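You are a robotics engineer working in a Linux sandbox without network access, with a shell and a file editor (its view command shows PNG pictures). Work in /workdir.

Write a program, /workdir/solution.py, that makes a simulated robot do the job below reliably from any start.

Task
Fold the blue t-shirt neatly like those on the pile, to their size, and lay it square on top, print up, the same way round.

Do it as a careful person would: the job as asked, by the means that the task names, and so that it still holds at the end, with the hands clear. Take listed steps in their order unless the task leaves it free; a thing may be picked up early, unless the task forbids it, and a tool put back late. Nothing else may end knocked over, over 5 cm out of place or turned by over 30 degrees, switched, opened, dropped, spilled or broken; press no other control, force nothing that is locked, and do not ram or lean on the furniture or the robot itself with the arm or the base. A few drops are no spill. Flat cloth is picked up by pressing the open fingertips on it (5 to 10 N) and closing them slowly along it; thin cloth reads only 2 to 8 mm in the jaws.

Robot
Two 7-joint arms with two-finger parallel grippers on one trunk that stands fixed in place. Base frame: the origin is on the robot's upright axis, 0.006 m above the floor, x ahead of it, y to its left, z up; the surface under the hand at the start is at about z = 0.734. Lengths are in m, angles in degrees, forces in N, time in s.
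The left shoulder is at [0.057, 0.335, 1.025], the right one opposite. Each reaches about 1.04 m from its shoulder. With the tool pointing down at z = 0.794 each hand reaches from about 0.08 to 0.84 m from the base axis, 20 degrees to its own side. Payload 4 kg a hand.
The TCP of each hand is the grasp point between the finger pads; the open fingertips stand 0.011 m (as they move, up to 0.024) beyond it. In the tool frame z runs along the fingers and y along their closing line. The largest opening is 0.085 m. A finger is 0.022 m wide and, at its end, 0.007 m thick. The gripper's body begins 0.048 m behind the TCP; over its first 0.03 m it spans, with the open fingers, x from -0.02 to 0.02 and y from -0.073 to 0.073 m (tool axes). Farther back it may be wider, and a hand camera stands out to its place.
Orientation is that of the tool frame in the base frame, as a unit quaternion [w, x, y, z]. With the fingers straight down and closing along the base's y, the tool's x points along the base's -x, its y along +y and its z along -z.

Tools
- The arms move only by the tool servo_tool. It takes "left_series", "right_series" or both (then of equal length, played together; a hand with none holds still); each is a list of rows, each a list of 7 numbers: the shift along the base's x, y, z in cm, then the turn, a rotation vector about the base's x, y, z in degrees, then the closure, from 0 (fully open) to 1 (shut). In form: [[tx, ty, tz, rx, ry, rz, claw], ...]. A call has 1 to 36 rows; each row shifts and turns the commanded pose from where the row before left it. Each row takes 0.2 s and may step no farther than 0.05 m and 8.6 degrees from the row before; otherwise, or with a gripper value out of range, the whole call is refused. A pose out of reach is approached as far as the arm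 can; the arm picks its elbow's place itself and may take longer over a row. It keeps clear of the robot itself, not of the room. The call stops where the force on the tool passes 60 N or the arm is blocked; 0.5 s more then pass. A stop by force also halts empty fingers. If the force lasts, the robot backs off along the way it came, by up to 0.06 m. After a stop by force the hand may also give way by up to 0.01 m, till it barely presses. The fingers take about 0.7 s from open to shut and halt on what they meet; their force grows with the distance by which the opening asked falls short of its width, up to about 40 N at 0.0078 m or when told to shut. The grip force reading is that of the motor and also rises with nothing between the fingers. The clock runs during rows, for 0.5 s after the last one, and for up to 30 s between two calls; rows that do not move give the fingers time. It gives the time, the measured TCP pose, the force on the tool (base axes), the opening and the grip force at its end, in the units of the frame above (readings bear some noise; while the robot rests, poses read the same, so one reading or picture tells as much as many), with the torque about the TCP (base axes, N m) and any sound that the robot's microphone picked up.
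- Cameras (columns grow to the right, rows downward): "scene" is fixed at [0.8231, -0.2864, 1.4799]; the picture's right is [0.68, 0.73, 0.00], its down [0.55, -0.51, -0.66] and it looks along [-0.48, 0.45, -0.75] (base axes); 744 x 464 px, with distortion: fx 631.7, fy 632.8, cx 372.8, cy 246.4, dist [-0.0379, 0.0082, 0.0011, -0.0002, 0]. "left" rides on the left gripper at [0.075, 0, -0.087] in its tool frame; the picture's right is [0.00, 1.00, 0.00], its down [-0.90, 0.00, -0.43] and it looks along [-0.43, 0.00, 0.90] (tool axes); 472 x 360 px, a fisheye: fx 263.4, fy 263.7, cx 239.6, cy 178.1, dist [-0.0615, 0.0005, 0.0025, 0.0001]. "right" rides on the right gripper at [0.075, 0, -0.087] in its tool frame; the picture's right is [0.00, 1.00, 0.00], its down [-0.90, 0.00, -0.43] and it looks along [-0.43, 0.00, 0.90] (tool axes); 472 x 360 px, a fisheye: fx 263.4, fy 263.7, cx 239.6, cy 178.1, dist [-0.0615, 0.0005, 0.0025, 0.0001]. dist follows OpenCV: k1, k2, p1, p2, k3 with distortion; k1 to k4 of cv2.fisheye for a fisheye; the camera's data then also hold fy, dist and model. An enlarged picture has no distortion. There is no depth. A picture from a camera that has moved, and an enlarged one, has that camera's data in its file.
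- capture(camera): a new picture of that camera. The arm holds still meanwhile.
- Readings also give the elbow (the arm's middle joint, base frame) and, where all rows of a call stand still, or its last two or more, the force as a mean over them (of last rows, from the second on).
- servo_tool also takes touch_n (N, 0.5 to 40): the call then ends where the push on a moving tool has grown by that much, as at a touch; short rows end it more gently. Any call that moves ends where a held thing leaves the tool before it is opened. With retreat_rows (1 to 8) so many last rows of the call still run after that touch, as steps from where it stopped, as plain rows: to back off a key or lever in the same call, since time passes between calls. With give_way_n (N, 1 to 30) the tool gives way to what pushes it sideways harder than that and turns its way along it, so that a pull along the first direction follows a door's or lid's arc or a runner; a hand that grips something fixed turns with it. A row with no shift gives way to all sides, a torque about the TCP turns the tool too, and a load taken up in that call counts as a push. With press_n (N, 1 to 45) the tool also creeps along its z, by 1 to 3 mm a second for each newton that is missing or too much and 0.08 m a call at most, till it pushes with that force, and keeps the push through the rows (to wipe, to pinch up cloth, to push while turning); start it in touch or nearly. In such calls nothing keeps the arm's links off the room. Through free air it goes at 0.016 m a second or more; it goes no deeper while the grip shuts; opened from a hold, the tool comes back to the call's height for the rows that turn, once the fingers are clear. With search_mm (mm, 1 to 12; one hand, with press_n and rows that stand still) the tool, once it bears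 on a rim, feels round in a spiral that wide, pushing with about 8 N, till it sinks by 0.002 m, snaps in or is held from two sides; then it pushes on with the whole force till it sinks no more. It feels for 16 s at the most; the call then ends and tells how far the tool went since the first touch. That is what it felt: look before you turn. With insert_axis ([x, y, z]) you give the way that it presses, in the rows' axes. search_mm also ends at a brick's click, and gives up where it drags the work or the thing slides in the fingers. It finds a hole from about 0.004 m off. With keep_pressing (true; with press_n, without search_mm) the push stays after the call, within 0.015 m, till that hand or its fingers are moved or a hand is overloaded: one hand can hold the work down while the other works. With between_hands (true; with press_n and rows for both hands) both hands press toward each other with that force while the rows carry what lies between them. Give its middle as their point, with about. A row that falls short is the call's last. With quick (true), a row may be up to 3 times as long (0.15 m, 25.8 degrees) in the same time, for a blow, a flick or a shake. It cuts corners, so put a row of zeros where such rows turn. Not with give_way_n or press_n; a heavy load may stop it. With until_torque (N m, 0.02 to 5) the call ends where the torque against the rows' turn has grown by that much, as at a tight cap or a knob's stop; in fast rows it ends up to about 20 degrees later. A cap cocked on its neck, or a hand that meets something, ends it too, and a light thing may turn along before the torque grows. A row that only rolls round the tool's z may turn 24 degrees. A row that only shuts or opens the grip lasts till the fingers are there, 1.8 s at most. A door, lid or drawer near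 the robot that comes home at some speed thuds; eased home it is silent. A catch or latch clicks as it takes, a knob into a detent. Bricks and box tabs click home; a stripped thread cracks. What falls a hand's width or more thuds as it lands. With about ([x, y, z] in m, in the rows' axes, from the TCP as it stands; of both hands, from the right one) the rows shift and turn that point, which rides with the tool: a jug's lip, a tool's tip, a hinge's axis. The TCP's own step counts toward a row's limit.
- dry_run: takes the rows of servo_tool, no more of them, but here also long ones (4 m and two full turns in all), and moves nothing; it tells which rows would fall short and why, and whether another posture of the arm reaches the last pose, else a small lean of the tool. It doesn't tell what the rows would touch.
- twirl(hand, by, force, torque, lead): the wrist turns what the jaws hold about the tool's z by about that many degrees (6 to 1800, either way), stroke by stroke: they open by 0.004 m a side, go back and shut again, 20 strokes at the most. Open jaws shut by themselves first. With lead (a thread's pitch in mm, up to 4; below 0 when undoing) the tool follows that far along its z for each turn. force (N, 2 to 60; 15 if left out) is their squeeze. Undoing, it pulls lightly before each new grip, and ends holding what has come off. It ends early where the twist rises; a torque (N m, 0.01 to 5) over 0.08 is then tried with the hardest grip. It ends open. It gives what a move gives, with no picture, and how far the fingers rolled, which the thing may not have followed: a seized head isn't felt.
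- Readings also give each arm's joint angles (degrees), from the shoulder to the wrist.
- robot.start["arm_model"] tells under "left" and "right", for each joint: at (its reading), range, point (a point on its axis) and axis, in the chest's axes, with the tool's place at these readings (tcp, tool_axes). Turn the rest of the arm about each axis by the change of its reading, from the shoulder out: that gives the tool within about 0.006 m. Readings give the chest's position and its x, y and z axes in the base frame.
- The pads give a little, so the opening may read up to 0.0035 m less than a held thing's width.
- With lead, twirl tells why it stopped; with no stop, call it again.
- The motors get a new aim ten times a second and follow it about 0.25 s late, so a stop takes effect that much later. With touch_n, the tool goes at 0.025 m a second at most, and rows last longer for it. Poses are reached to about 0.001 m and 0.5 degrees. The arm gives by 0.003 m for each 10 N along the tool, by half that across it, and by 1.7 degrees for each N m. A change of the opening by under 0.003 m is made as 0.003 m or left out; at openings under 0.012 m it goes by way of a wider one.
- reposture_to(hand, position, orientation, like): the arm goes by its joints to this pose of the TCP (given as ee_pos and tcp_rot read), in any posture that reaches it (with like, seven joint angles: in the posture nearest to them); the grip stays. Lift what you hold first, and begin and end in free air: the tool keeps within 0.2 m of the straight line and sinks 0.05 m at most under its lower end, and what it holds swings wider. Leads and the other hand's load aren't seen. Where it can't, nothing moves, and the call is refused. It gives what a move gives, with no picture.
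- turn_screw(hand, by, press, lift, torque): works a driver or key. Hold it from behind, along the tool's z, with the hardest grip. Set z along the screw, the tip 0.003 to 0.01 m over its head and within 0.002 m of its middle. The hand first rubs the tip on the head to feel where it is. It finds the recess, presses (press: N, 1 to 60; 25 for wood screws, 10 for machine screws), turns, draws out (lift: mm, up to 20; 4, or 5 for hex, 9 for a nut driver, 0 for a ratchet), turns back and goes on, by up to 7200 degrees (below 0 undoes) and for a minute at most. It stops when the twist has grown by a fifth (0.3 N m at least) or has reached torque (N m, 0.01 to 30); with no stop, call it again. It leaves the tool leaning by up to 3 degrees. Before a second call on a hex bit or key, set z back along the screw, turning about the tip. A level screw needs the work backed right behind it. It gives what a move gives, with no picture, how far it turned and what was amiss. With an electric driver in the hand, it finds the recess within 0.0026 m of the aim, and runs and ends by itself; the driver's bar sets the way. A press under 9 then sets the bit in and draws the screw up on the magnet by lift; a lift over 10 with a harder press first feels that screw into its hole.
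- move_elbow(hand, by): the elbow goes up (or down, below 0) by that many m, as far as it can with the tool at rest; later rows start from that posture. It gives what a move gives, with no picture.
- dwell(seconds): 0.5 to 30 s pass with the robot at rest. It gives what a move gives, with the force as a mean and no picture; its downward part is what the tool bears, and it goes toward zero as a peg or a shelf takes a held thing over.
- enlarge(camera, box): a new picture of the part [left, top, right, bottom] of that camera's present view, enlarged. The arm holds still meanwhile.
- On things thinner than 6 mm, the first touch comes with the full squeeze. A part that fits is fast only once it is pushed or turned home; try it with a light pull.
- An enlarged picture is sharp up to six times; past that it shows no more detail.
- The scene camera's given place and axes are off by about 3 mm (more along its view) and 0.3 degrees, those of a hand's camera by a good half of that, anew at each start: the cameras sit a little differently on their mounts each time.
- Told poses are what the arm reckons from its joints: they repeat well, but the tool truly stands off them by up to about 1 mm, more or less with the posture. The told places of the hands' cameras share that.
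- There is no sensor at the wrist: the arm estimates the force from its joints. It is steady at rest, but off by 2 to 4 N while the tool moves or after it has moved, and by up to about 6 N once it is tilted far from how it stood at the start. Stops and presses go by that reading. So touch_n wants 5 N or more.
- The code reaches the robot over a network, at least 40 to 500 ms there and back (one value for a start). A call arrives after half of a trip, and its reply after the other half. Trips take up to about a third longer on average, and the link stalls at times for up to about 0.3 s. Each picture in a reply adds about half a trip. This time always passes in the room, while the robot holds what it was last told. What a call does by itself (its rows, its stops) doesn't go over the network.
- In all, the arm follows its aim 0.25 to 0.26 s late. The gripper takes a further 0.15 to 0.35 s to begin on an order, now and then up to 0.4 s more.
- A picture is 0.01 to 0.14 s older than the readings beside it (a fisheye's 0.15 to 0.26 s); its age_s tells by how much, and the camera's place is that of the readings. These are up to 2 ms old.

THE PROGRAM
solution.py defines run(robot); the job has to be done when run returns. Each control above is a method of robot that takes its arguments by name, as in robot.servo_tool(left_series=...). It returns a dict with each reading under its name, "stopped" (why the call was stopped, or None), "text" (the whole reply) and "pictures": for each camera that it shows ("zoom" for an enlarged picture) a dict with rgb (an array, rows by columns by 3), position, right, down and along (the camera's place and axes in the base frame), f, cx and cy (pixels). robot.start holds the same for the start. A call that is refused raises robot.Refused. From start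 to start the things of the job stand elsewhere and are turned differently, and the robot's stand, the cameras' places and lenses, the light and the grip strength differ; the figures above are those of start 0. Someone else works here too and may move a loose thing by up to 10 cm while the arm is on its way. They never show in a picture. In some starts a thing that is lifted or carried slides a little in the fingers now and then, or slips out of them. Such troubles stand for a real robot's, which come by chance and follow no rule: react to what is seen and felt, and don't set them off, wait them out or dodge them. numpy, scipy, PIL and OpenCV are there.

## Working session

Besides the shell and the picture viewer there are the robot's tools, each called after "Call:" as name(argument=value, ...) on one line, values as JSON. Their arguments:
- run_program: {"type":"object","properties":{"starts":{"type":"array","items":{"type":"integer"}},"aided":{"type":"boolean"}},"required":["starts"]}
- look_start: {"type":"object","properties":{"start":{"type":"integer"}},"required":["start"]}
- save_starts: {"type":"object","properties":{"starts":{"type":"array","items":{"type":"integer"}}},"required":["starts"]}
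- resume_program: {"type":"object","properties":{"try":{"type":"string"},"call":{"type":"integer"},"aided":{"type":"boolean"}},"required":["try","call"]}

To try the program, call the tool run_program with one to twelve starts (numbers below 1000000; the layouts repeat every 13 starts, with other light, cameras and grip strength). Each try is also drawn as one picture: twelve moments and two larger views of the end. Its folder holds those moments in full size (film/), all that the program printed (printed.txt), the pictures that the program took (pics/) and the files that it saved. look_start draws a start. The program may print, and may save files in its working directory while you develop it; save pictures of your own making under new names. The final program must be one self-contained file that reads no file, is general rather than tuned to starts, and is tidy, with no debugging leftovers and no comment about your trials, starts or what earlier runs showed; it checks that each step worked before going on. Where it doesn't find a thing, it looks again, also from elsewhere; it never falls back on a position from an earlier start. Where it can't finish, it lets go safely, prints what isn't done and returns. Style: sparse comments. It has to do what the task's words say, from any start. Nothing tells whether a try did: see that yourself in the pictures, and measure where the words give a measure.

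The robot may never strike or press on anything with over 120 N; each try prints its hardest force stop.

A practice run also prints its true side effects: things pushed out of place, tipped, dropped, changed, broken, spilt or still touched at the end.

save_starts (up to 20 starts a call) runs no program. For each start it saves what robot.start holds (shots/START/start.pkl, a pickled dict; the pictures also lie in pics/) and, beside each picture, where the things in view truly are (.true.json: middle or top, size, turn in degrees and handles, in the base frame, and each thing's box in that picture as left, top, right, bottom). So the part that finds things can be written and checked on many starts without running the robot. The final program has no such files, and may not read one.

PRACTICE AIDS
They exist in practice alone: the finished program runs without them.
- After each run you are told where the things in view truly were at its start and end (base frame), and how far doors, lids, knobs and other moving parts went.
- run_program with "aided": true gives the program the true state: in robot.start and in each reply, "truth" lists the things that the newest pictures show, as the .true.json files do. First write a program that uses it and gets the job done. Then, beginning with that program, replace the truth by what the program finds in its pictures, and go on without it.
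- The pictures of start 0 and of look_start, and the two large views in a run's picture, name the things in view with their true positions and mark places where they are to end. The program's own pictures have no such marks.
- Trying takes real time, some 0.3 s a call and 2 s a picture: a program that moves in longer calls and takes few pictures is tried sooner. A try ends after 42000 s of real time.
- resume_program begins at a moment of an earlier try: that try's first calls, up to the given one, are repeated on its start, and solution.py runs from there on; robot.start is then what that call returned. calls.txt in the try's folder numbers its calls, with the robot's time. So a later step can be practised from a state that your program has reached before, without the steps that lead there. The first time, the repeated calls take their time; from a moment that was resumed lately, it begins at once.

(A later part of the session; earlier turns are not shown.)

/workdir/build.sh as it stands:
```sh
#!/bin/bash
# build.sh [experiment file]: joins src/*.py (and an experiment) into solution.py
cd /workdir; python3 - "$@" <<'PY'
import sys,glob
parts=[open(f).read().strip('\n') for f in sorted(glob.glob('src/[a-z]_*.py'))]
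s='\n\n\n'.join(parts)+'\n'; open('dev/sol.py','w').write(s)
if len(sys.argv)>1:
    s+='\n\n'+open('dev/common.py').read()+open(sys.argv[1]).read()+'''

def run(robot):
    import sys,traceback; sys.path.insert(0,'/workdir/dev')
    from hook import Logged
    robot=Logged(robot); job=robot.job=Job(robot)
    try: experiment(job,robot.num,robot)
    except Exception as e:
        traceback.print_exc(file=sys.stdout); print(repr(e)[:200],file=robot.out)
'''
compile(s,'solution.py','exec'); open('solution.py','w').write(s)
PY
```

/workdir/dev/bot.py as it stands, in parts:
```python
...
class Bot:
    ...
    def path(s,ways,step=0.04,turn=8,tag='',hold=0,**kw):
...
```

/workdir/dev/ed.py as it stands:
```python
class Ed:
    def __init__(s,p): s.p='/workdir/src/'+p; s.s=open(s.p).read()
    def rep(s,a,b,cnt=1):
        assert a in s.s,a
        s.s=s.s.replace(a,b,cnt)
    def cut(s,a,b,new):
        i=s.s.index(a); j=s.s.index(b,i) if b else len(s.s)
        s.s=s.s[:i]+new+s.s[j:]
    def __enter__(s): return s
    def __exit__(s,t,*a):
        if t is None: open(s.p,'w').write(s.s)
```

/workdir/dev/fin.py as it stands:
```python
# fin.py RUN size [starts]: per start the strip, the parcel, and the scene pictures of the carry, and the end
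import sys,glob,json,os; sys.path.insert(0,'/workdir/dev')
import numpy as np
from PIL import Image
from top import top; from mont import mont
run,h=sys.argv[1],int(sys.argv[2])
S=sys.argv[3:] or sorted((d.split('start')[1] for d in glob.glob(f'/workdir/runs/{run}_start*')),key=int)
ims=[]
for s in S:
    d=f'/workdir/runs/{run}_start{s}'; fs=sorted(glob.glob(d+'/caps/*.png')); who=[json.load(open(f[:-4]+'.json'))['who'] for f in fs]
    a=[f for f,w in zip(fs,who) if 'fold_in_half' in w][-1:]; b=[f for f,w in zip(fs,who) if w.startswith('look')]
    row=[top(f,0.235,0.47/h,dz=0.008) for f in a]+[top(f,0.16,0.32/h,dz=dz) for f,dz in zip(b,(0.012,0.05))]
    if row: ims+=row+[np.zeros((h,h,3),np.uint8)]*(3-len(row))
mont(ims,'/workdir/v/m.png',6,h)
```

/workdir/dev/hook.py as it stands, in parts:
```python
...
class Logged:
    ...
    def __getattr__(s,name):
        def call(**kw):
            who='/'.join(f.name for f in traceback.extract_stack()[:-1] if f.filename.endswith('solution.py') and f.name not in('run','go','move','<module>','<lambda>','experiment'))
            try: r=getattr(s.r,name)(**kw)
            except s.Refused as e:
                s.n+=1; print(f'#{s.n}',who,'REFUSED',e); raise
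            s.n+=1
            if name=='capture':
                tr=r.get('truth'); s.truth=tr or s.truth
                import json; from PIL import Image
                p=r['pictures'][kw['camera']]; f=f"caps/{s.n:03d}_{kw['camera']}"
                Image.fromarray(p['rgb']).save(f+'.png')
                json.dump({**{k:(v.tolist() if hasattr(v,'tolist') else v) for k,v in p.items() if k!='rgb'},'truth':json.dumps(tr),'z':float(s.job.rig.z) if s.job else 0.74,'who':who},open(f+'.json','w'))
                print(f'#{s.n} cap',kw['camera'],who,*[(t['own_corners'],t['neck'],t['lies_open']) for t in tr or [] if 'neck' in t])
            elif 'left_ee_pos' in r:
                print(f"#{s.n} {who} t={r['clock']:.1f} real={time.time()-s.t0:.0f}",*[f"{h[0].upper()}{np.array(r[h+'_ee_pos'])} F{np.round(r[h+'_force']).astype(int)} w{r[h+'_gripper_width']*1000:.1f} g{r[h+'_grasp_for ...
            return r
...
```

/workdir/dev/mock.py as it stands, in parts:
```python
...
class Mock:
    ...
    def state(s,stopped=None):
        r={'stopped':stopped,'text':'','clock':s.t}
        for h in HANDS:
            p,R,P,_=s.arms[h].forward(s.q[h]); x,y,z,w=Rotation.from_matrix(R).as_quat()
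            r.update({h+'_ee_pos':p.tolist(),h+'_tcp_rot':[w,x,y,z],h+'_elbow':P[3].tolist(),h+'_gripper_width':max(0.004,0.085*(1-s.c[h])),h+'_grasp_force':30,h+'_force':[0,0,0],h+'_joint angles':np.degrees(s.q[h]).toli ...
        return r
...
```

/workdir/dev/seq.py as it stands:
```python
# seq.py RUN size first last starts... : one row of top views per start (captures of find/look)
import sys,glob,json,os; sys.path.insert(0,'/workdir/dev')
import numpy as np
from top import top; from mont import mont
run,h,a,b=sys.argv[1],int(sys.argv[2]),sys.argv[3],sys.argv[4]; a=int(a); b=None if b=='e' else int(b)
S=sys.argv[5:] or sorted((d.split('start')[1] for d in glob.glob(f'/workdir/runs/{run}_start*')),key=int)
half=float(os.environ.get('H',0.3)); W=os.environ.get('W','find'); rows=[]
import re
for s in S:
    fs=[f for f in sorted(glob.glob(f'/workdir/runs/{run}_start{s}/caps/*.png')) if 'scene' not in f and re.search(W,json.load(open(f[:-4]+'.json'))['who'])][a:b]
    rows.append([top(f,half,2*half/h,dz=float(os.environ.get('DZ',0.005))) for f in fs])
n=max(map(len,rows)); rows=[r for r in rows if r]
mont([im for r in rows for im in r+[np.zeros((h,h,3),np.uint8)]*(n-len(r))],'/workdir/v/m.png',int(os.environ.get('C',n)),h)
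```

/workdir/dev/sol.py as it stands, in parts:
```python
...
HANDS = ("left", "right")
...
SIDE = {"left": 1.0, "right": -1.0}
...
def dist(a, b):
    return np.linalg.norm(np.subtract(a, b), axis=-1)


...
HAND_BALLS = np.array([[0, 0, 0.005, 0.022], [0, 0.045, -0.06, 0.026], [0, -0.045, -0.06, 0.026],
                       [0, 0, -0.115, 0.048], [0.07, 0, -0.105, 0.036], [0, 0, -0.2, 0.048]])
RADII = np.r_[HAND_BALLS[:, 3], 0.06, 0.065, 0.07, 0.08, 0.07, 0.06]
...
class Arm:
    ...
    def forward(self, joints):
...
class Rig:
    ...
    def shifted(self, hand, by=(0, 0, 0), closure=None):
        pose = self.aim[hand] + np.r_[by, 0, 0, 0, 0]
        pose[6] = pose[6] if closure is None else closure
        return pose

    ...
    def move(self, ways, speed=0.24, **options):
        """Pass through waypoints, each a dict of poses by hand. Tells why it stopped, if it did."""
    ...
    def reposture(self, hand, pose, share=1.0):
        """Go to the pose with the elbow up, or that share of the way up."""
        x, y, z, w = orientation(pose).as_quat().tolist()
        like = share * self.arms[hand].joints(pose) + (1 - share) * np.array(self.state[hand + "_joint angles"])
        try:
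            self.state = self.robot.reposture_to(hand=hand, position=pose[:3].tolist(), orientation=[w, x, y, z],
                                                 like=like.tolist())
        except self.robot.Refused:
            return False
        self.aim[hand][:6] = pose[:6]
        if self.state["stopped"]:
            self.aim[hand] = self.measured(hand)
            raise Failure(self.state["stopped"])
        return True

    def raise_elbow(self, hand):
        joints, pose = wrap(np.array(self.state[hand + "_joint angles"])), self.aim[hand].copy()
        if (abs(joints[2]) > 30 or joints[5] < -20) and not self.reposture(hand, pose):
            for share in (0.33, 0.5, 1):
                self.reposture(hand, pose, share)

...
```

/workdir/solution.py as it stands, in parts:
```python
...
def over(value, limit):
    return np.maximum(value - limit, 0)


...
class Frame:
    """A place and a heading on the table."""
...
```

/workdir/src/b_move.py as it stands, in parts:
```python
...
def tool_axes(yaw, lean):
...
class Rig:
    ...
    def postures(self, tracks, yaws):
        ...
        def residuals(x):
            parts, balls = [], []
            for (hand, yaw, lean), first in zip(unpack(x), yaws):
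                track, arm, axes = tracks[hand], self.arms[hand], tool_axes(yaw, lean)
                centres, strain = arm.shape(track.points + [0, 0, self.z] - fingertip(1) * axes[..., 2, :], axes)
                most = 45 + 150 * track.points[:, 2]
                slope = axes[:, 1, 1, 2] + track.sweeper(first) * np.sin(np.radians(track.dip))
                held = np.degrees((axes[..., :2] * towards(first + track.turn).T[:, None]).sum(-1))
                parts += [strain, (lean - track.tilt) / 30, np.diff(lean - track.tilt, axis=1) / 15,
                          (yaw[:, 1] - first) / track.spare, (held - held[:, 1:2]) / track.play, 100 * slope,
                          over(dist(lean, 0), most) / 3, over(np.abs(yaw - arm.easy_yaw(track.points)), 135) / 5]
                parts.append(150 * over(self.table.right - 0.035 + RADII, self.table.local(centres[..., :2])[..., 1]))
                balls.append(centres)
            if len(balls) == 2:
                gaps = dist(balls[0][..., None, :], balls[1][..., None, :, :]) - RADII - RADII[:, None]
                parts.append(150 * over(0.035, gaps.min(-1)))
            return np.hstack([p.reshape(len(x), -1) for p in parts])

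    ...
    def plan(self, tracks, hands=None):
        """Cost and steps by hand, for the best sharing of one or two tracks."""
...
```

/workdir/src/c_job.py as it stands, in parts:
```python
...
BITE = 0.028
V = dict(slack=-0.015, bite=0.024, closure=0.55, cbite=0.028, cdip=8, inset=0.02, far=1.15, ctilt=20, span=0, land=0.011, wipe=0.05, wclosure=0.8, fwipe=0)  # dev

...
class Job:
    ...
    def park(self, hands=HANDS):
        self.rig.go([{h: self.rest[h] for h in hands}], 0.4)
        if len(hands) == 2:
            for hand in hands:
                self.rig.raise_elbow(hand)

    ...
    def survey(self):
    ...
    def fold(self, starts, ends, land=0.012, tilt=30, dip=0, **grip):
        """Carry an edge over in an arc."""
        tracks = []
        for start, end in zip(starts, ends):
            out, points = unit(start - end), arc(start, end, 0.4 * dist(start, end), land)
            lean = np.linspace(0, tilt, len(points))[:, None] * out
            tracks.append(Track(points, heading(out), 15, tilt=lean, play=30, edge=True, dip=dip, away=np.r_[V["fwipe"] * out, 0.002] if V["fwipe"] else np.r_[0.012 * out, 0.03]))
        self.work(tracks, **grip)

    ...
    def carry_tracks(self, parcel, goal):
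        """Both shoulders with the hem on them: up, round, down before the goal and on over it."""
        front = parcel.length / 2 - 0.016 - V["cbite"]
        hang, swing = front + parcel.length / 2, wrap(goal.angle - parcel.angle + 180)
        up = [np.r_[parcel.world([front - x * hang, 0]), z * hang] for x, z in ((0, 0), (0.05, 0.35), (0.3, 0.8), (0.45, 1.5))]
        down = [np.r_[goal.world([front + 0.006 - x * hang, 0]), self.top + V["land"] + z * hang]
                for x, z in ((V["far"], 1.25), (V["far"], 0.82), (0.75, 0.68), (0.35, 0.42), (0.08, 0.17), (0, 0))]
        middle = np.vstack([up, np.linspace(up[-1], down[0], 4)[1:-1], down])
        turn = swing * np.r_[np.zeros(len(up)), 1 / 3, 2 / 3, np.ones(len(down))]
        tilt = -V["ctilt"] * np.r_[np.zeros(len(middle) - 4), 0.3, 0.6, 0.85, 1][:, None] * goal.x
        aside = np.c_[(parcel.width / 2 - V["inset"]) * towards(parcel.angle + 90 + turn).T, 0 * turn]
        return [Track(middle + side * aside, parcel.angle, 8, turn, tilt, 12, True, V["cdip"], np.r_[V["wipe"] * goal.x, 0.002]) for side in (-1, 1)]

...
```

```bash
cd /workdir && python3 dev/fin.py 014 300; for s in 273 274 275 276 277 278 279 280 281 282 284 285; do echo $s $(grep -c "^shirt" runs/014_start$s/log.txt) $(grep -c SLIPPED runs/014_start$s/log.txt) $(grep -c REFUSED runs/014_start$s/log.txt) $(grep "^shirt" runs/014_start$s/log.txt | tail -1) $(grep "^parcel" runs/014_start$s/log.txt) $(grep "^pile" runs/014_start$s/log.txt | tail -1) $(grep -B1 "stack/follow" runs/014_start$s/log.txt | head -2| grep -o " w[0-9.]*") $(grep "^offsets" runs/014_start$s/log.txt | tail -1); done
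```

```text
273 6 0 0 shirt 1.02 0.93 False 2 [0.007 0.007 0.012 0.012] parcel [-0. 0.003] 0.6 [0.229 0.185 0.916] pile [ 0.037 0.559 -0.162 -5.733 0.226 0.184] w2.3 w8.0 w2.3 w6.3 offsets [-0.7 -0.1] [25, 10]
274 5 0 0 shirt 1.01 0.9 False 2 [0.005 0.011 0.01 0.018] parcel [-0.001 0. ] 0.3 [0.232 0.185 0.909] pile [ 0.036 0.644 -0.39 -2.077 0.227 0.185] offsets [-0.2 0.1] [25, 9]
275 4 0 0 shirt 0.99 0.89 False 2 [0.01 0.007 0.024 0.008] pile [ 0.037 0.518 -0.363 -6.547 0.225 0.184] offsets [2.2 1.3] [0, 0]
276 4 0 0 shirt 0.97 0.79 False 2 [0.01 0.014 0.018 0.018] parcel [-0.023 0.016] 89.1 [0.23 0.203 0.814] pile [ 0.037 0.561 -0.291 21.276 0.225 0.184] offsets [ 2. -0.2] [47, 18]
277 6 0 0 shirt 1.01 0.95 False 2 [0.005 0.005 0.008 0.013] parcel [ 0.001 -0. ] 0.3 [0.226 0.188 0.912] pile [ 0.037 0.579 -0.264 -26.401 0.228 0.186] w8.0 w6.7 w4.7 w6.5 offsets [-0.3 -0.2] [14, 10]
278 4 0 0 shirt 1.0 0.91 False 2 [0.008 0.008 0.017 0.007] parcel [0.002 0.004] -0.1 [0.224 0.187 0.903] pile [ 0.037 0.571 -0.385 3.333 0.225 0.183] w3.5 w8.4 w3.5 w7.3 offsets [-0.7 0.4] [28, 11]
279 5 0 0 shirt 1.01 0.91 False 2 [0.006 0.015 0.016 0.01 ] parcel [-0.034 -0. ] 2.8 [0.225 0.206 0.898] pile [ 0.036 0.52 -0.375 3.124 0.224 0.182] w3.9 w7.4 w3.9 w6.6 offsets [-0.6 -0.1] [17, 8]
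280 6 0 0 shirt 1.02 0.94 False 2 [0.006 0.006 0.008 0.011] pile [ 0.036 0.611 -0.26 -24.079 0.227 0.185] offsets [1.9 0.3] [1, 9]
281 4 0 0 shirt 1.01 0.93 False 2 [0.007 0.007 0.012 0.005] parcel [0.001 0. ] -0.3 [0.226 0.166 0.916] pile [ 0.037 0.663 -0.336 10.598 0.228 0.185] w4.9 w7.3 w1.9 w6.5 offsets [0.2 0.7] [29, 9]
282 6 0 0 shirt 1.01 0.94 False 2 [0.007 0.008 0.008 0.009] parcel [0.004 0.001] 2.9 [0.221 0.179 0.91 ] pile [ 0.036 0.614 -0.201 6.502 0.226 0.183] w3.9 w7.1 w3.9 w6.0 offsets [0.1 0.6] [28, 8]
284 4 0 0 shirt 1.0 0.93 False 2 [0.005 0.012 0.012 0.008] parcel [-0.028 -0.002] 10.3 [0.236 0.198 0.859] pile [ 0.037 0.561 -0.452 19.203 0.226 0.184] w2.7 w5.1 w2.7 w3.9 offsets [-0.9 0.3] [32, 9]
285 4 0 0 shirt 1.03 0.92 False 2 [0.007 0.008 0.015 0.012] parcel [0.001 0.002] 2.4 [0.222 0.186 0.907] pile [ 0.037 0.688 -0.303 -3.919 0.226 0.182] w4.4 w8.5 w3.7 w6.8 offsets [-0.2 -0.2] [23, 8]
```

View /workdir/v/m.png

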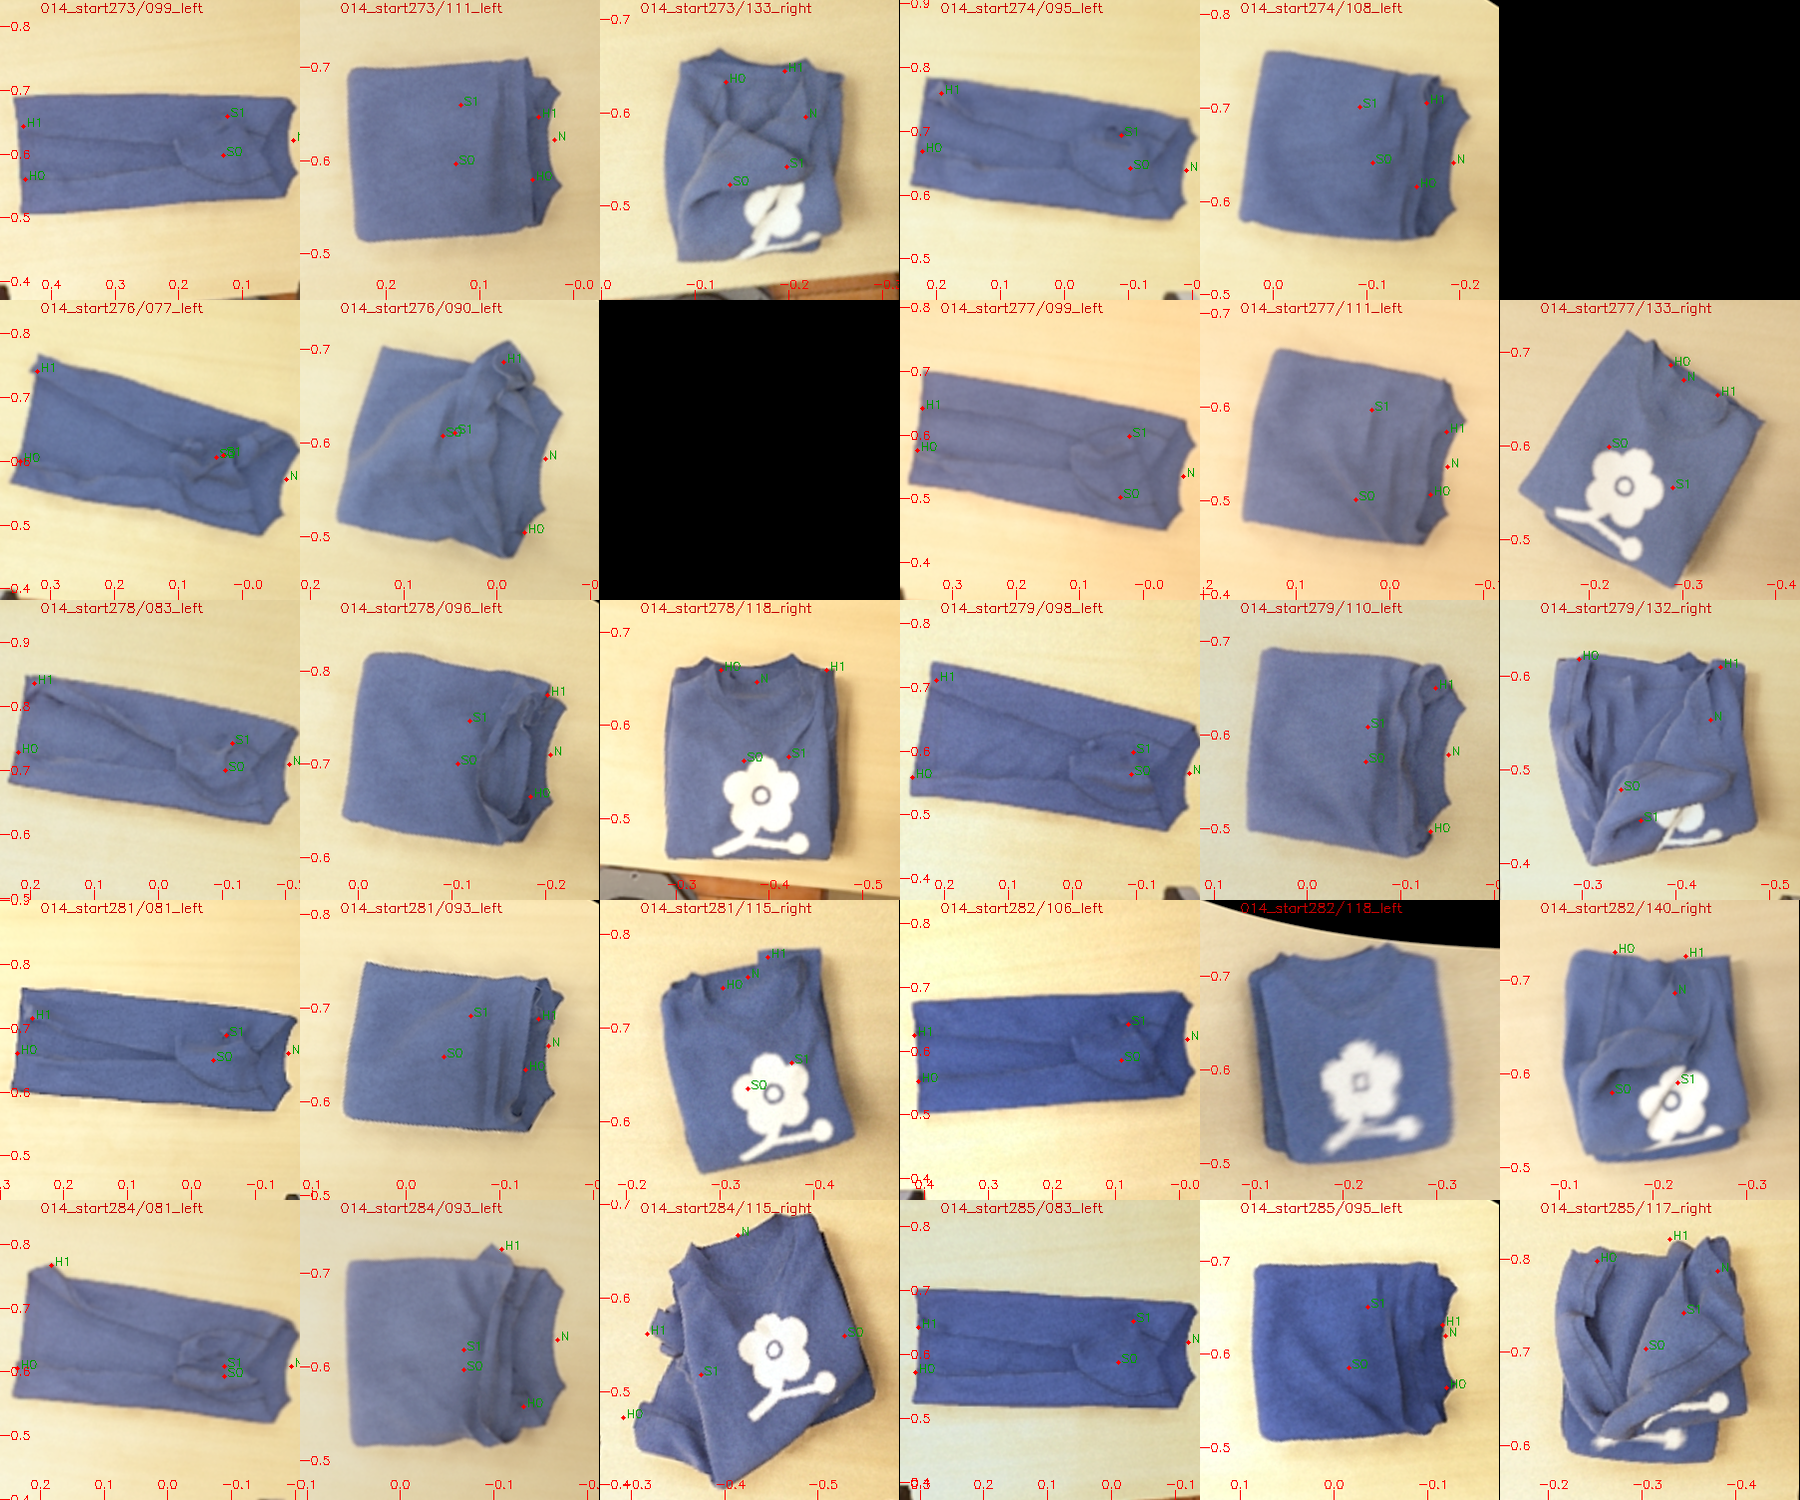

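```bash
cd /workdir && W='find' C=9 H=0.27 python3 dev/seq.py 014 215 -3 e 274 276 278 279 281 284 275 280 285; for s in 274 276 278 279 281 284 275 280; do echo $s $(grep "fold_side.*\(pinch\|follow\)" runs/014_start$s/log.txt | grep -o " w[0-9]\.[0-9]") $(grep "^offsets" runs/014_start$s/log.txt | tail -4 | cut -c9-); done;  grep -v "^  \|Trace" runs/014_start276/log.txt | tail -5 | cut -c1-200; grep "^work" runs/014_start278/log.txt
```

```text
274 w2.9 w1.9 w2.4 w1.9 w2.9 w3.2 w2.9 w3.2 [1.8 1.4] [26, 35] [1.9 1.6] [0, 0] [-0.2 -0.7] [17, 35] [-0.2 0.1] [25, 9]
276 w2.4 w2.7 w2.4 w2.7 w2.7 w2.4 w2.7 w2.4 [2. 3.4] [1, 4] [0.8 3.4] [16, 33] [2.1 2.4] [0, 0] [ 2. -0.2] [47, 18]
278 w2.4 w3.3 w2.4 w2.9 w3.3 w2.9 w3.3 w2.9 [1.7 3.3] [39, 45] [1.9 1.6] [0, 2] [-0.4 -0.4] [21, 34] [-0.7 0.4] [28, 11]
279 w3.1 w2.3 w3.1 w2.3 w3.1 w2.3 w2.7 w2.3 [1.5 1.5] [13, 22] [2.6 1.7] [0, 2] [-0.4 -0.9] [14, 24] [-0.6 -0.1] [17, 8]
281 w2.7 w2.7 w2.7 w2.7 w3.2 w2.4 w3.2 w2.4 [2.3 2.9] [23, 40] [2.3 1.7] [0, 3] [ 0. -0.6] [9, 30] [0.2 0.7] [29, 9]
284 w5.1 w2.7 w3.6 w2.7 w3.3 w2.7 w3.3 w2.7 [1.5 1.6] [16, 27] [2.1 2. ] [0, 3] [-0.5 -0.9] [14, 27] [-0.9 0.3] [32, 9]
275 w3.2 w4.0 w2.9 w4.0 w1.3 w0.0 [1.6 0.8] [1, 3] [1.9 3.2] [1, 1] [2.1 3.3] [11, 19] [2.2 1.3] [0, 0]
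280 w3.1 w2.3 w3.1 w2.3 w0.0 w0.0 [1.6 2. ] [0, 8] [1.5 1.6] [0, 8] [1.8 2.1] [33, 49] [1.9 0.3] [1, 9]
stack 0.16 559 
 left 202(19,1) 214(37,35) 201(15,-0) 201(16,-3) 201(23,-7) 161(41,-14) 102(32,-9) 50(24,-16) 51(18,-23) 53(11,-30) 56(5,-34) 58(-1,-37) 59(-4,-38) 59(-4,-38) 59(-4,-38) 
 right 224(55,-29) 233(8,23) 225(50,-27) 226(58,-25) 223(53,-30) 187(27,-4) 135(16,-14) 86(0,-24) 86(3,-22) 86(-0,-23) 87(-4,-24) 88(-7,-26) 88(-8,-26) 87(-5,-24) 86(-1,-22)
#96 stack/pinch t=271.8 real=2181 L[0.552 0.053 1.141] F[ 3  2 -5] w65.1 g0 q-10,-49 R[ 0.565 -0.113  1.137] F[-1  1 -2] w64.8 g0 q29,-26 e-0.23 stopped in row 4 (left hand): the arm was blocked (arm 
<run_path>.Failure: stopped in row 4 (left hand): the arm was blocked (arm near the other arm); the commanded pose is now the measured one
work 41 {'left': (130, array([ 25., -30.]), array([ 29., -17.])), 'right': (216, array([37., 27.]), array([23.,  9.]))}
work 12 {'left': (81, array([-0., -0.]), array([-5., -0.])), 'right': (261, array([0., 2.]), array([2., 9.]))}
work 32 {'left': (163, array([ 17., -13.]), array([ 22., -25.])), 'right': (203, array([33.,  6.]), array([24., 26.]))}
```

View /workdir/v/m.png

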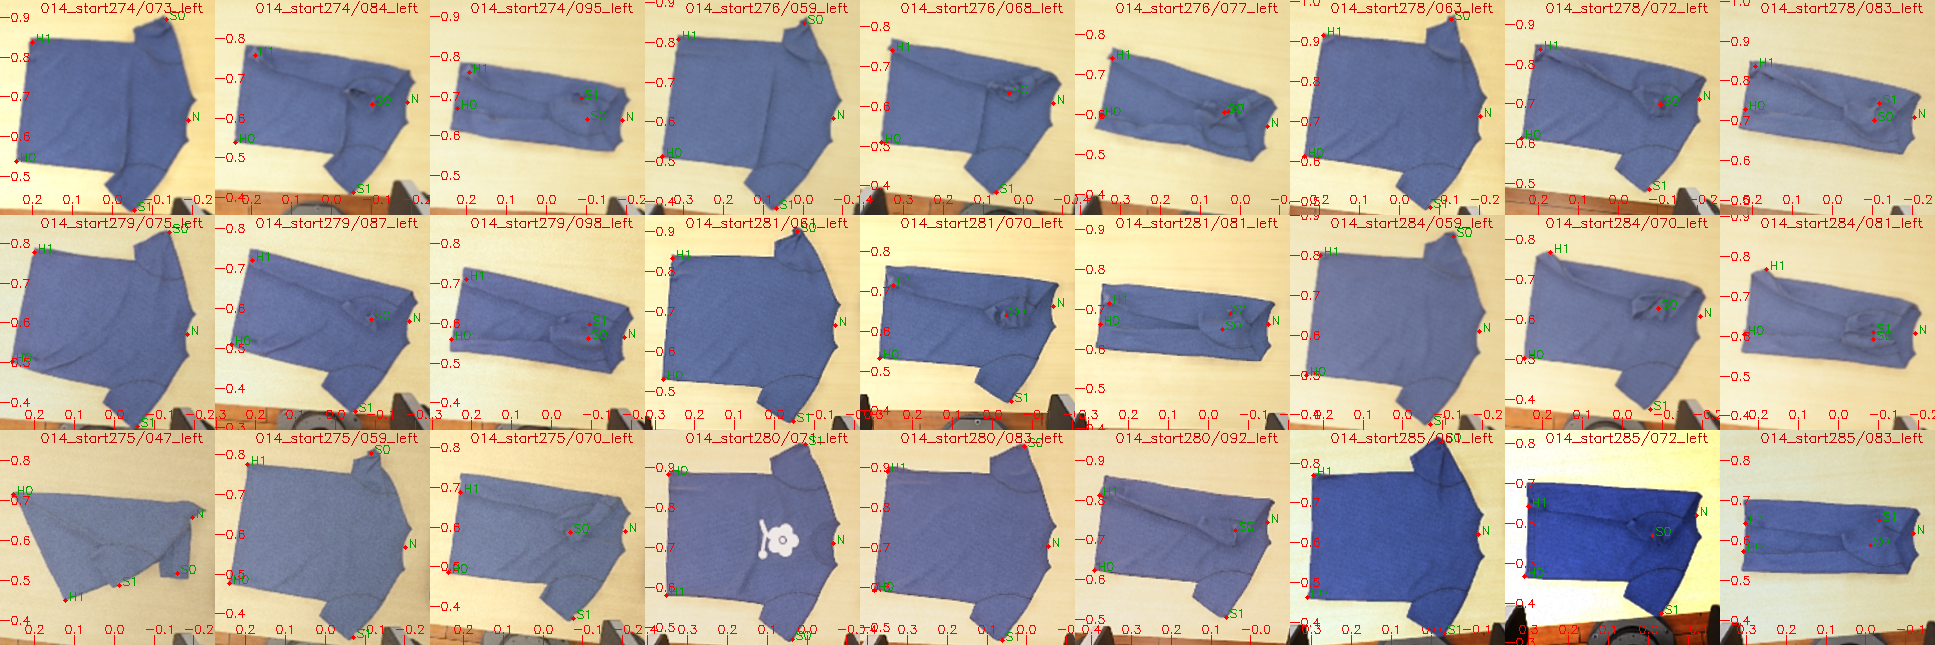

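```bash
cd /workdir && PYTHONPATH=dev python3 - <<'PY'
from ed import Ed
with Ed('c_job.py') as e:
    e.rep('away=np.r_[V["fwipe"] * out, 0.002] if V["fwipe"] else np.r_[0.012 * out, 0.03]','away=np.r_[-V["fwipe"] * out, 0.002] if V["fwipe"] else np.r_[-0.012 * out, 0.03]')
PY
cat > dev/e7.py <<'E'
def experiment(job,n,robot):
    rig=job.rig
    job.rest = {h: np.array([0.45, 0.2 * SIDE[h], 1.2, 180, 0, 0, 0.6]) for h in HANDS}
    for hand in sorted(HANDS, key=lambda h: SIDE[h] * rig.aim[h][1]): rig.reposture(hand, job.rest[hand])
    def gap():
        B=[]
        for h in HANDS:
            p,R,P,_=rig.arms[h].forward(np.radians(rig.state[h+'_joint angles'])); B.append(np.vstack([p+HAND_BALLS[:,:3]@R.T]+[a+t*(b-a) for a,b in((P[5],P[3]),(P[3],P[1])) for t in(0,.33,.66)]))
        G=dist(B[0][:,None],B[1][None])-RADII-RADII[:,None]; return round(G.min(),3),np.unravel_index(G.argmin(),G.shape)
    for name,L,R,d in [('cam-body',[0.45,0.13,0.95,90,0,0,.6],[0.45,-0.1,0.95,90,0,0,.6],[0,-0.13,0]),
                       ('back-back',[0.45,0.13,0.95,260,0,0,.6],[0.45,-0.1,0.95,100,0,0,.6],[0,-0.15,0]),
                       ('parcel',[0.42,-0.12,0.85,180,8,8,.6],[0.68,-0.12,0.85,180,0,8,.6],[0.15,0,0]),
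                       ('parcel skew',[0.42,-0.12,0.85,155,8,3,.6],[0.68,-0.12,0.85,180,0,8,.6],[0.15,0,0])]:
        rig.move([{'left':np.array(L,float),'right':np.array(R,float)}],0.4)
        for h in HANDS: rig.raise_elbow(h)
        rows=[[*(np.array(d)*100/30).tolist(),0,0,0,.6]]*30
        print(name,robot.dry_run(left_series=rows)['text'][:300],file=robot.out)
        t=rig.move([{'left':rig.shifted('left',d)}],0.025)
        print(name,t,round(dist(rig.state['left_ee_pos'],rig.state['right_ee_pos']),3),gap(),rig.state['left_force'],file=robot.out)
        rig.move([{'left':np.array(L,float)}]); job.park()
E
./build.sh dev/e7.py
```

```text
(no output)
```

Call:
run_program(starts=[2], aided=true)

```text
start 2: the program ran to its end; ended at 102 s after 30 calls; force stops 0; side effects: none; picture: runs/015_start2/film.png
truly, at the start (base frame, m): blue t-shirt middle [0.603, -0.016, 0.765], its own corners (two of the hem, then the upper outer ends) [[0.618, -0.027, 0.74], [0.603, 0.038, 0.74], [0.593, 0.079, 0.744], [0.644, -0.106, 0.74]], the middle of its top edge [0.637, 0.094, 0.741], 24% lying open; folded blue t-shirt middle [0.52, -0.366, 0.77], turned -96.0 degrees; folded blue t-shirt middle [0.53, -0.364, 0.749], turned -99.0 degrees
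truly, at the end (base frame, m): blue t-shirt middle [0.603, -0.016, 0.765], its own corners (two of the hem, then the upper outer ends) [[0.618, -0.027, 0.74], [0.603, 0.038, 0.74], [0.593, 0.079, 0.744], [0.644, -0.106, 0.74]], the middle of its top edge [0.637, 0.094, 0.741], 24% lying open
cam-body every row is in reach
cam-body None 0.132 (np.float64(-0.003), (np.int64(4), np.int64(3))) [-1.3, 30.3, -1.5]
back-back left hand would fall short: row 28, 29, 30 (row 28: the arm would meet the other arm; short by 0.005 m and 0.0 degrees; no clear posture reaches the last pose from here; it does with the tool turned by [3.0, 15.0, 0.0] degrees about the base axes)
back-back left hand out of reach, approached as far as the arm can 0.106 (np.float64(-0.001), (np.int64(6), np.int64(6))) [0.2, 8.3, -0.4]
parcel left hand would fall short: row 22, 23, 24, 25, 26, 27, 28, 29, 30 (row 22: the arm would meet the other arm; short by 0.005 m and 0.0 degrees; no clear posture reaches the last pose from here; it does with the tool turned by [0.0, -15.0, -2.0] degrees about the base axes)
parcel left hand out of reach, approached as far as the arm can 0.155 (np.float64(-0.035), (np.int64(6), np.int64(8))) [-1.3, -1.6, 0.9]
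parcel skew every row is in reach
parcel skew None 0.112 (np.float64(-0.036), (np.int64(6), np.int64(7))) [-1.0, -3.7, 0.3]
```

```bash
cd /workdir && PYTHONPATH=dev python3 - <<'PY'
from ed import Ed
with Ed('b_move.py') as e:
    e.rep("150 * over(0.035, gaps.min(-1))","250 * over(0.022, gaps.min(-1))")
    e.rep("100 * slope,\n","100 * slope,\n                          track.dip * axes[:, 1, 0, 2],\n")
with Ed('c_job.py') as e:
    e.rep("parcel.angle, 8, turn","parcel.angle + V['skew'] * side, 8, turn")
    e.rep("fwipe=0)","fwipe=0, skew=0)")
PY
./build.sh dev/e6.py; cat > dev/t7.py <<'E'
import sys,glob,json; sys.path[:0]=['/workdir/dev','/workdir']
import numpy as np, solution
from solution import *
from mock import Mock
m=Mock(8); j=Job(m); m.job=j; j.survey()
for skew in (0,12):
  V['skew']=skew; V['cdip']=10
  for x in (0.52,0.62,0.72):
    out=[]
    for y in (-0.16,-0.08,0,0.08):
        P=Frame([x,y+0.07],-90); P.length=0.225; P.width=0.185
        c,s=j.rig.plan(j.carry_tracks(P,Frame([x-0.03,-0.35],0)),HANDS)
        out.append(f"{c:3.0f} "+" ".join(f"{s[h][1][1]:.0f}/{np.degrees(np.arcsin(tool_axes(*s[h][1][1:3])[0,2])):3.0f}" for h in HANDS))
    print(skew,x,' | '.join(out))
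E
OMP_NUM_THREADS=1 python3 dev/t7.py
```

```text
pile [ 0.04        0.65458416 -0.33378233 10.04442199  0.22360548  0.18470698]
pile [ 0.04096     0.65428828 -0.33360808 10.00994062  0.22322157  0.18436404]
0 0.52  19 177/  6 182/ -5 |  18 176/  9 181/ -3 |  20 178/  8 182/ -4 |  22 178/  8 181/ -4
0 0.62  35 172/ 18 180/  2 |  36 169/ 17 180/  2 |  44 170/ 17 179/  5 |  41 169/ 16 182/  7
0 0.72  81 162/ 28 181/ 10 |  81 158/ 23 185/ 13 |  84 164/ 23 187/ 17 | 107 173/ 25 200/ 24
12 0.52  16 165/  6 193/ -2 |  16 165/  6 193/ -2 |  18 165/  6 192/ -1 |  22 163/  6 192/ -1
12 0.62  31 160/ 15 191/  3 |  36 160/ 15 191/  3 |  33 160/ 13 192/  5 |  39 157/ 12 191/  8
12 0.72  79 155/ 22 196/ 14 |  72 150/ 18 195/ 14 |  79 157/ 21 193/ 17 | 100 154/ 22 203/ 25
```

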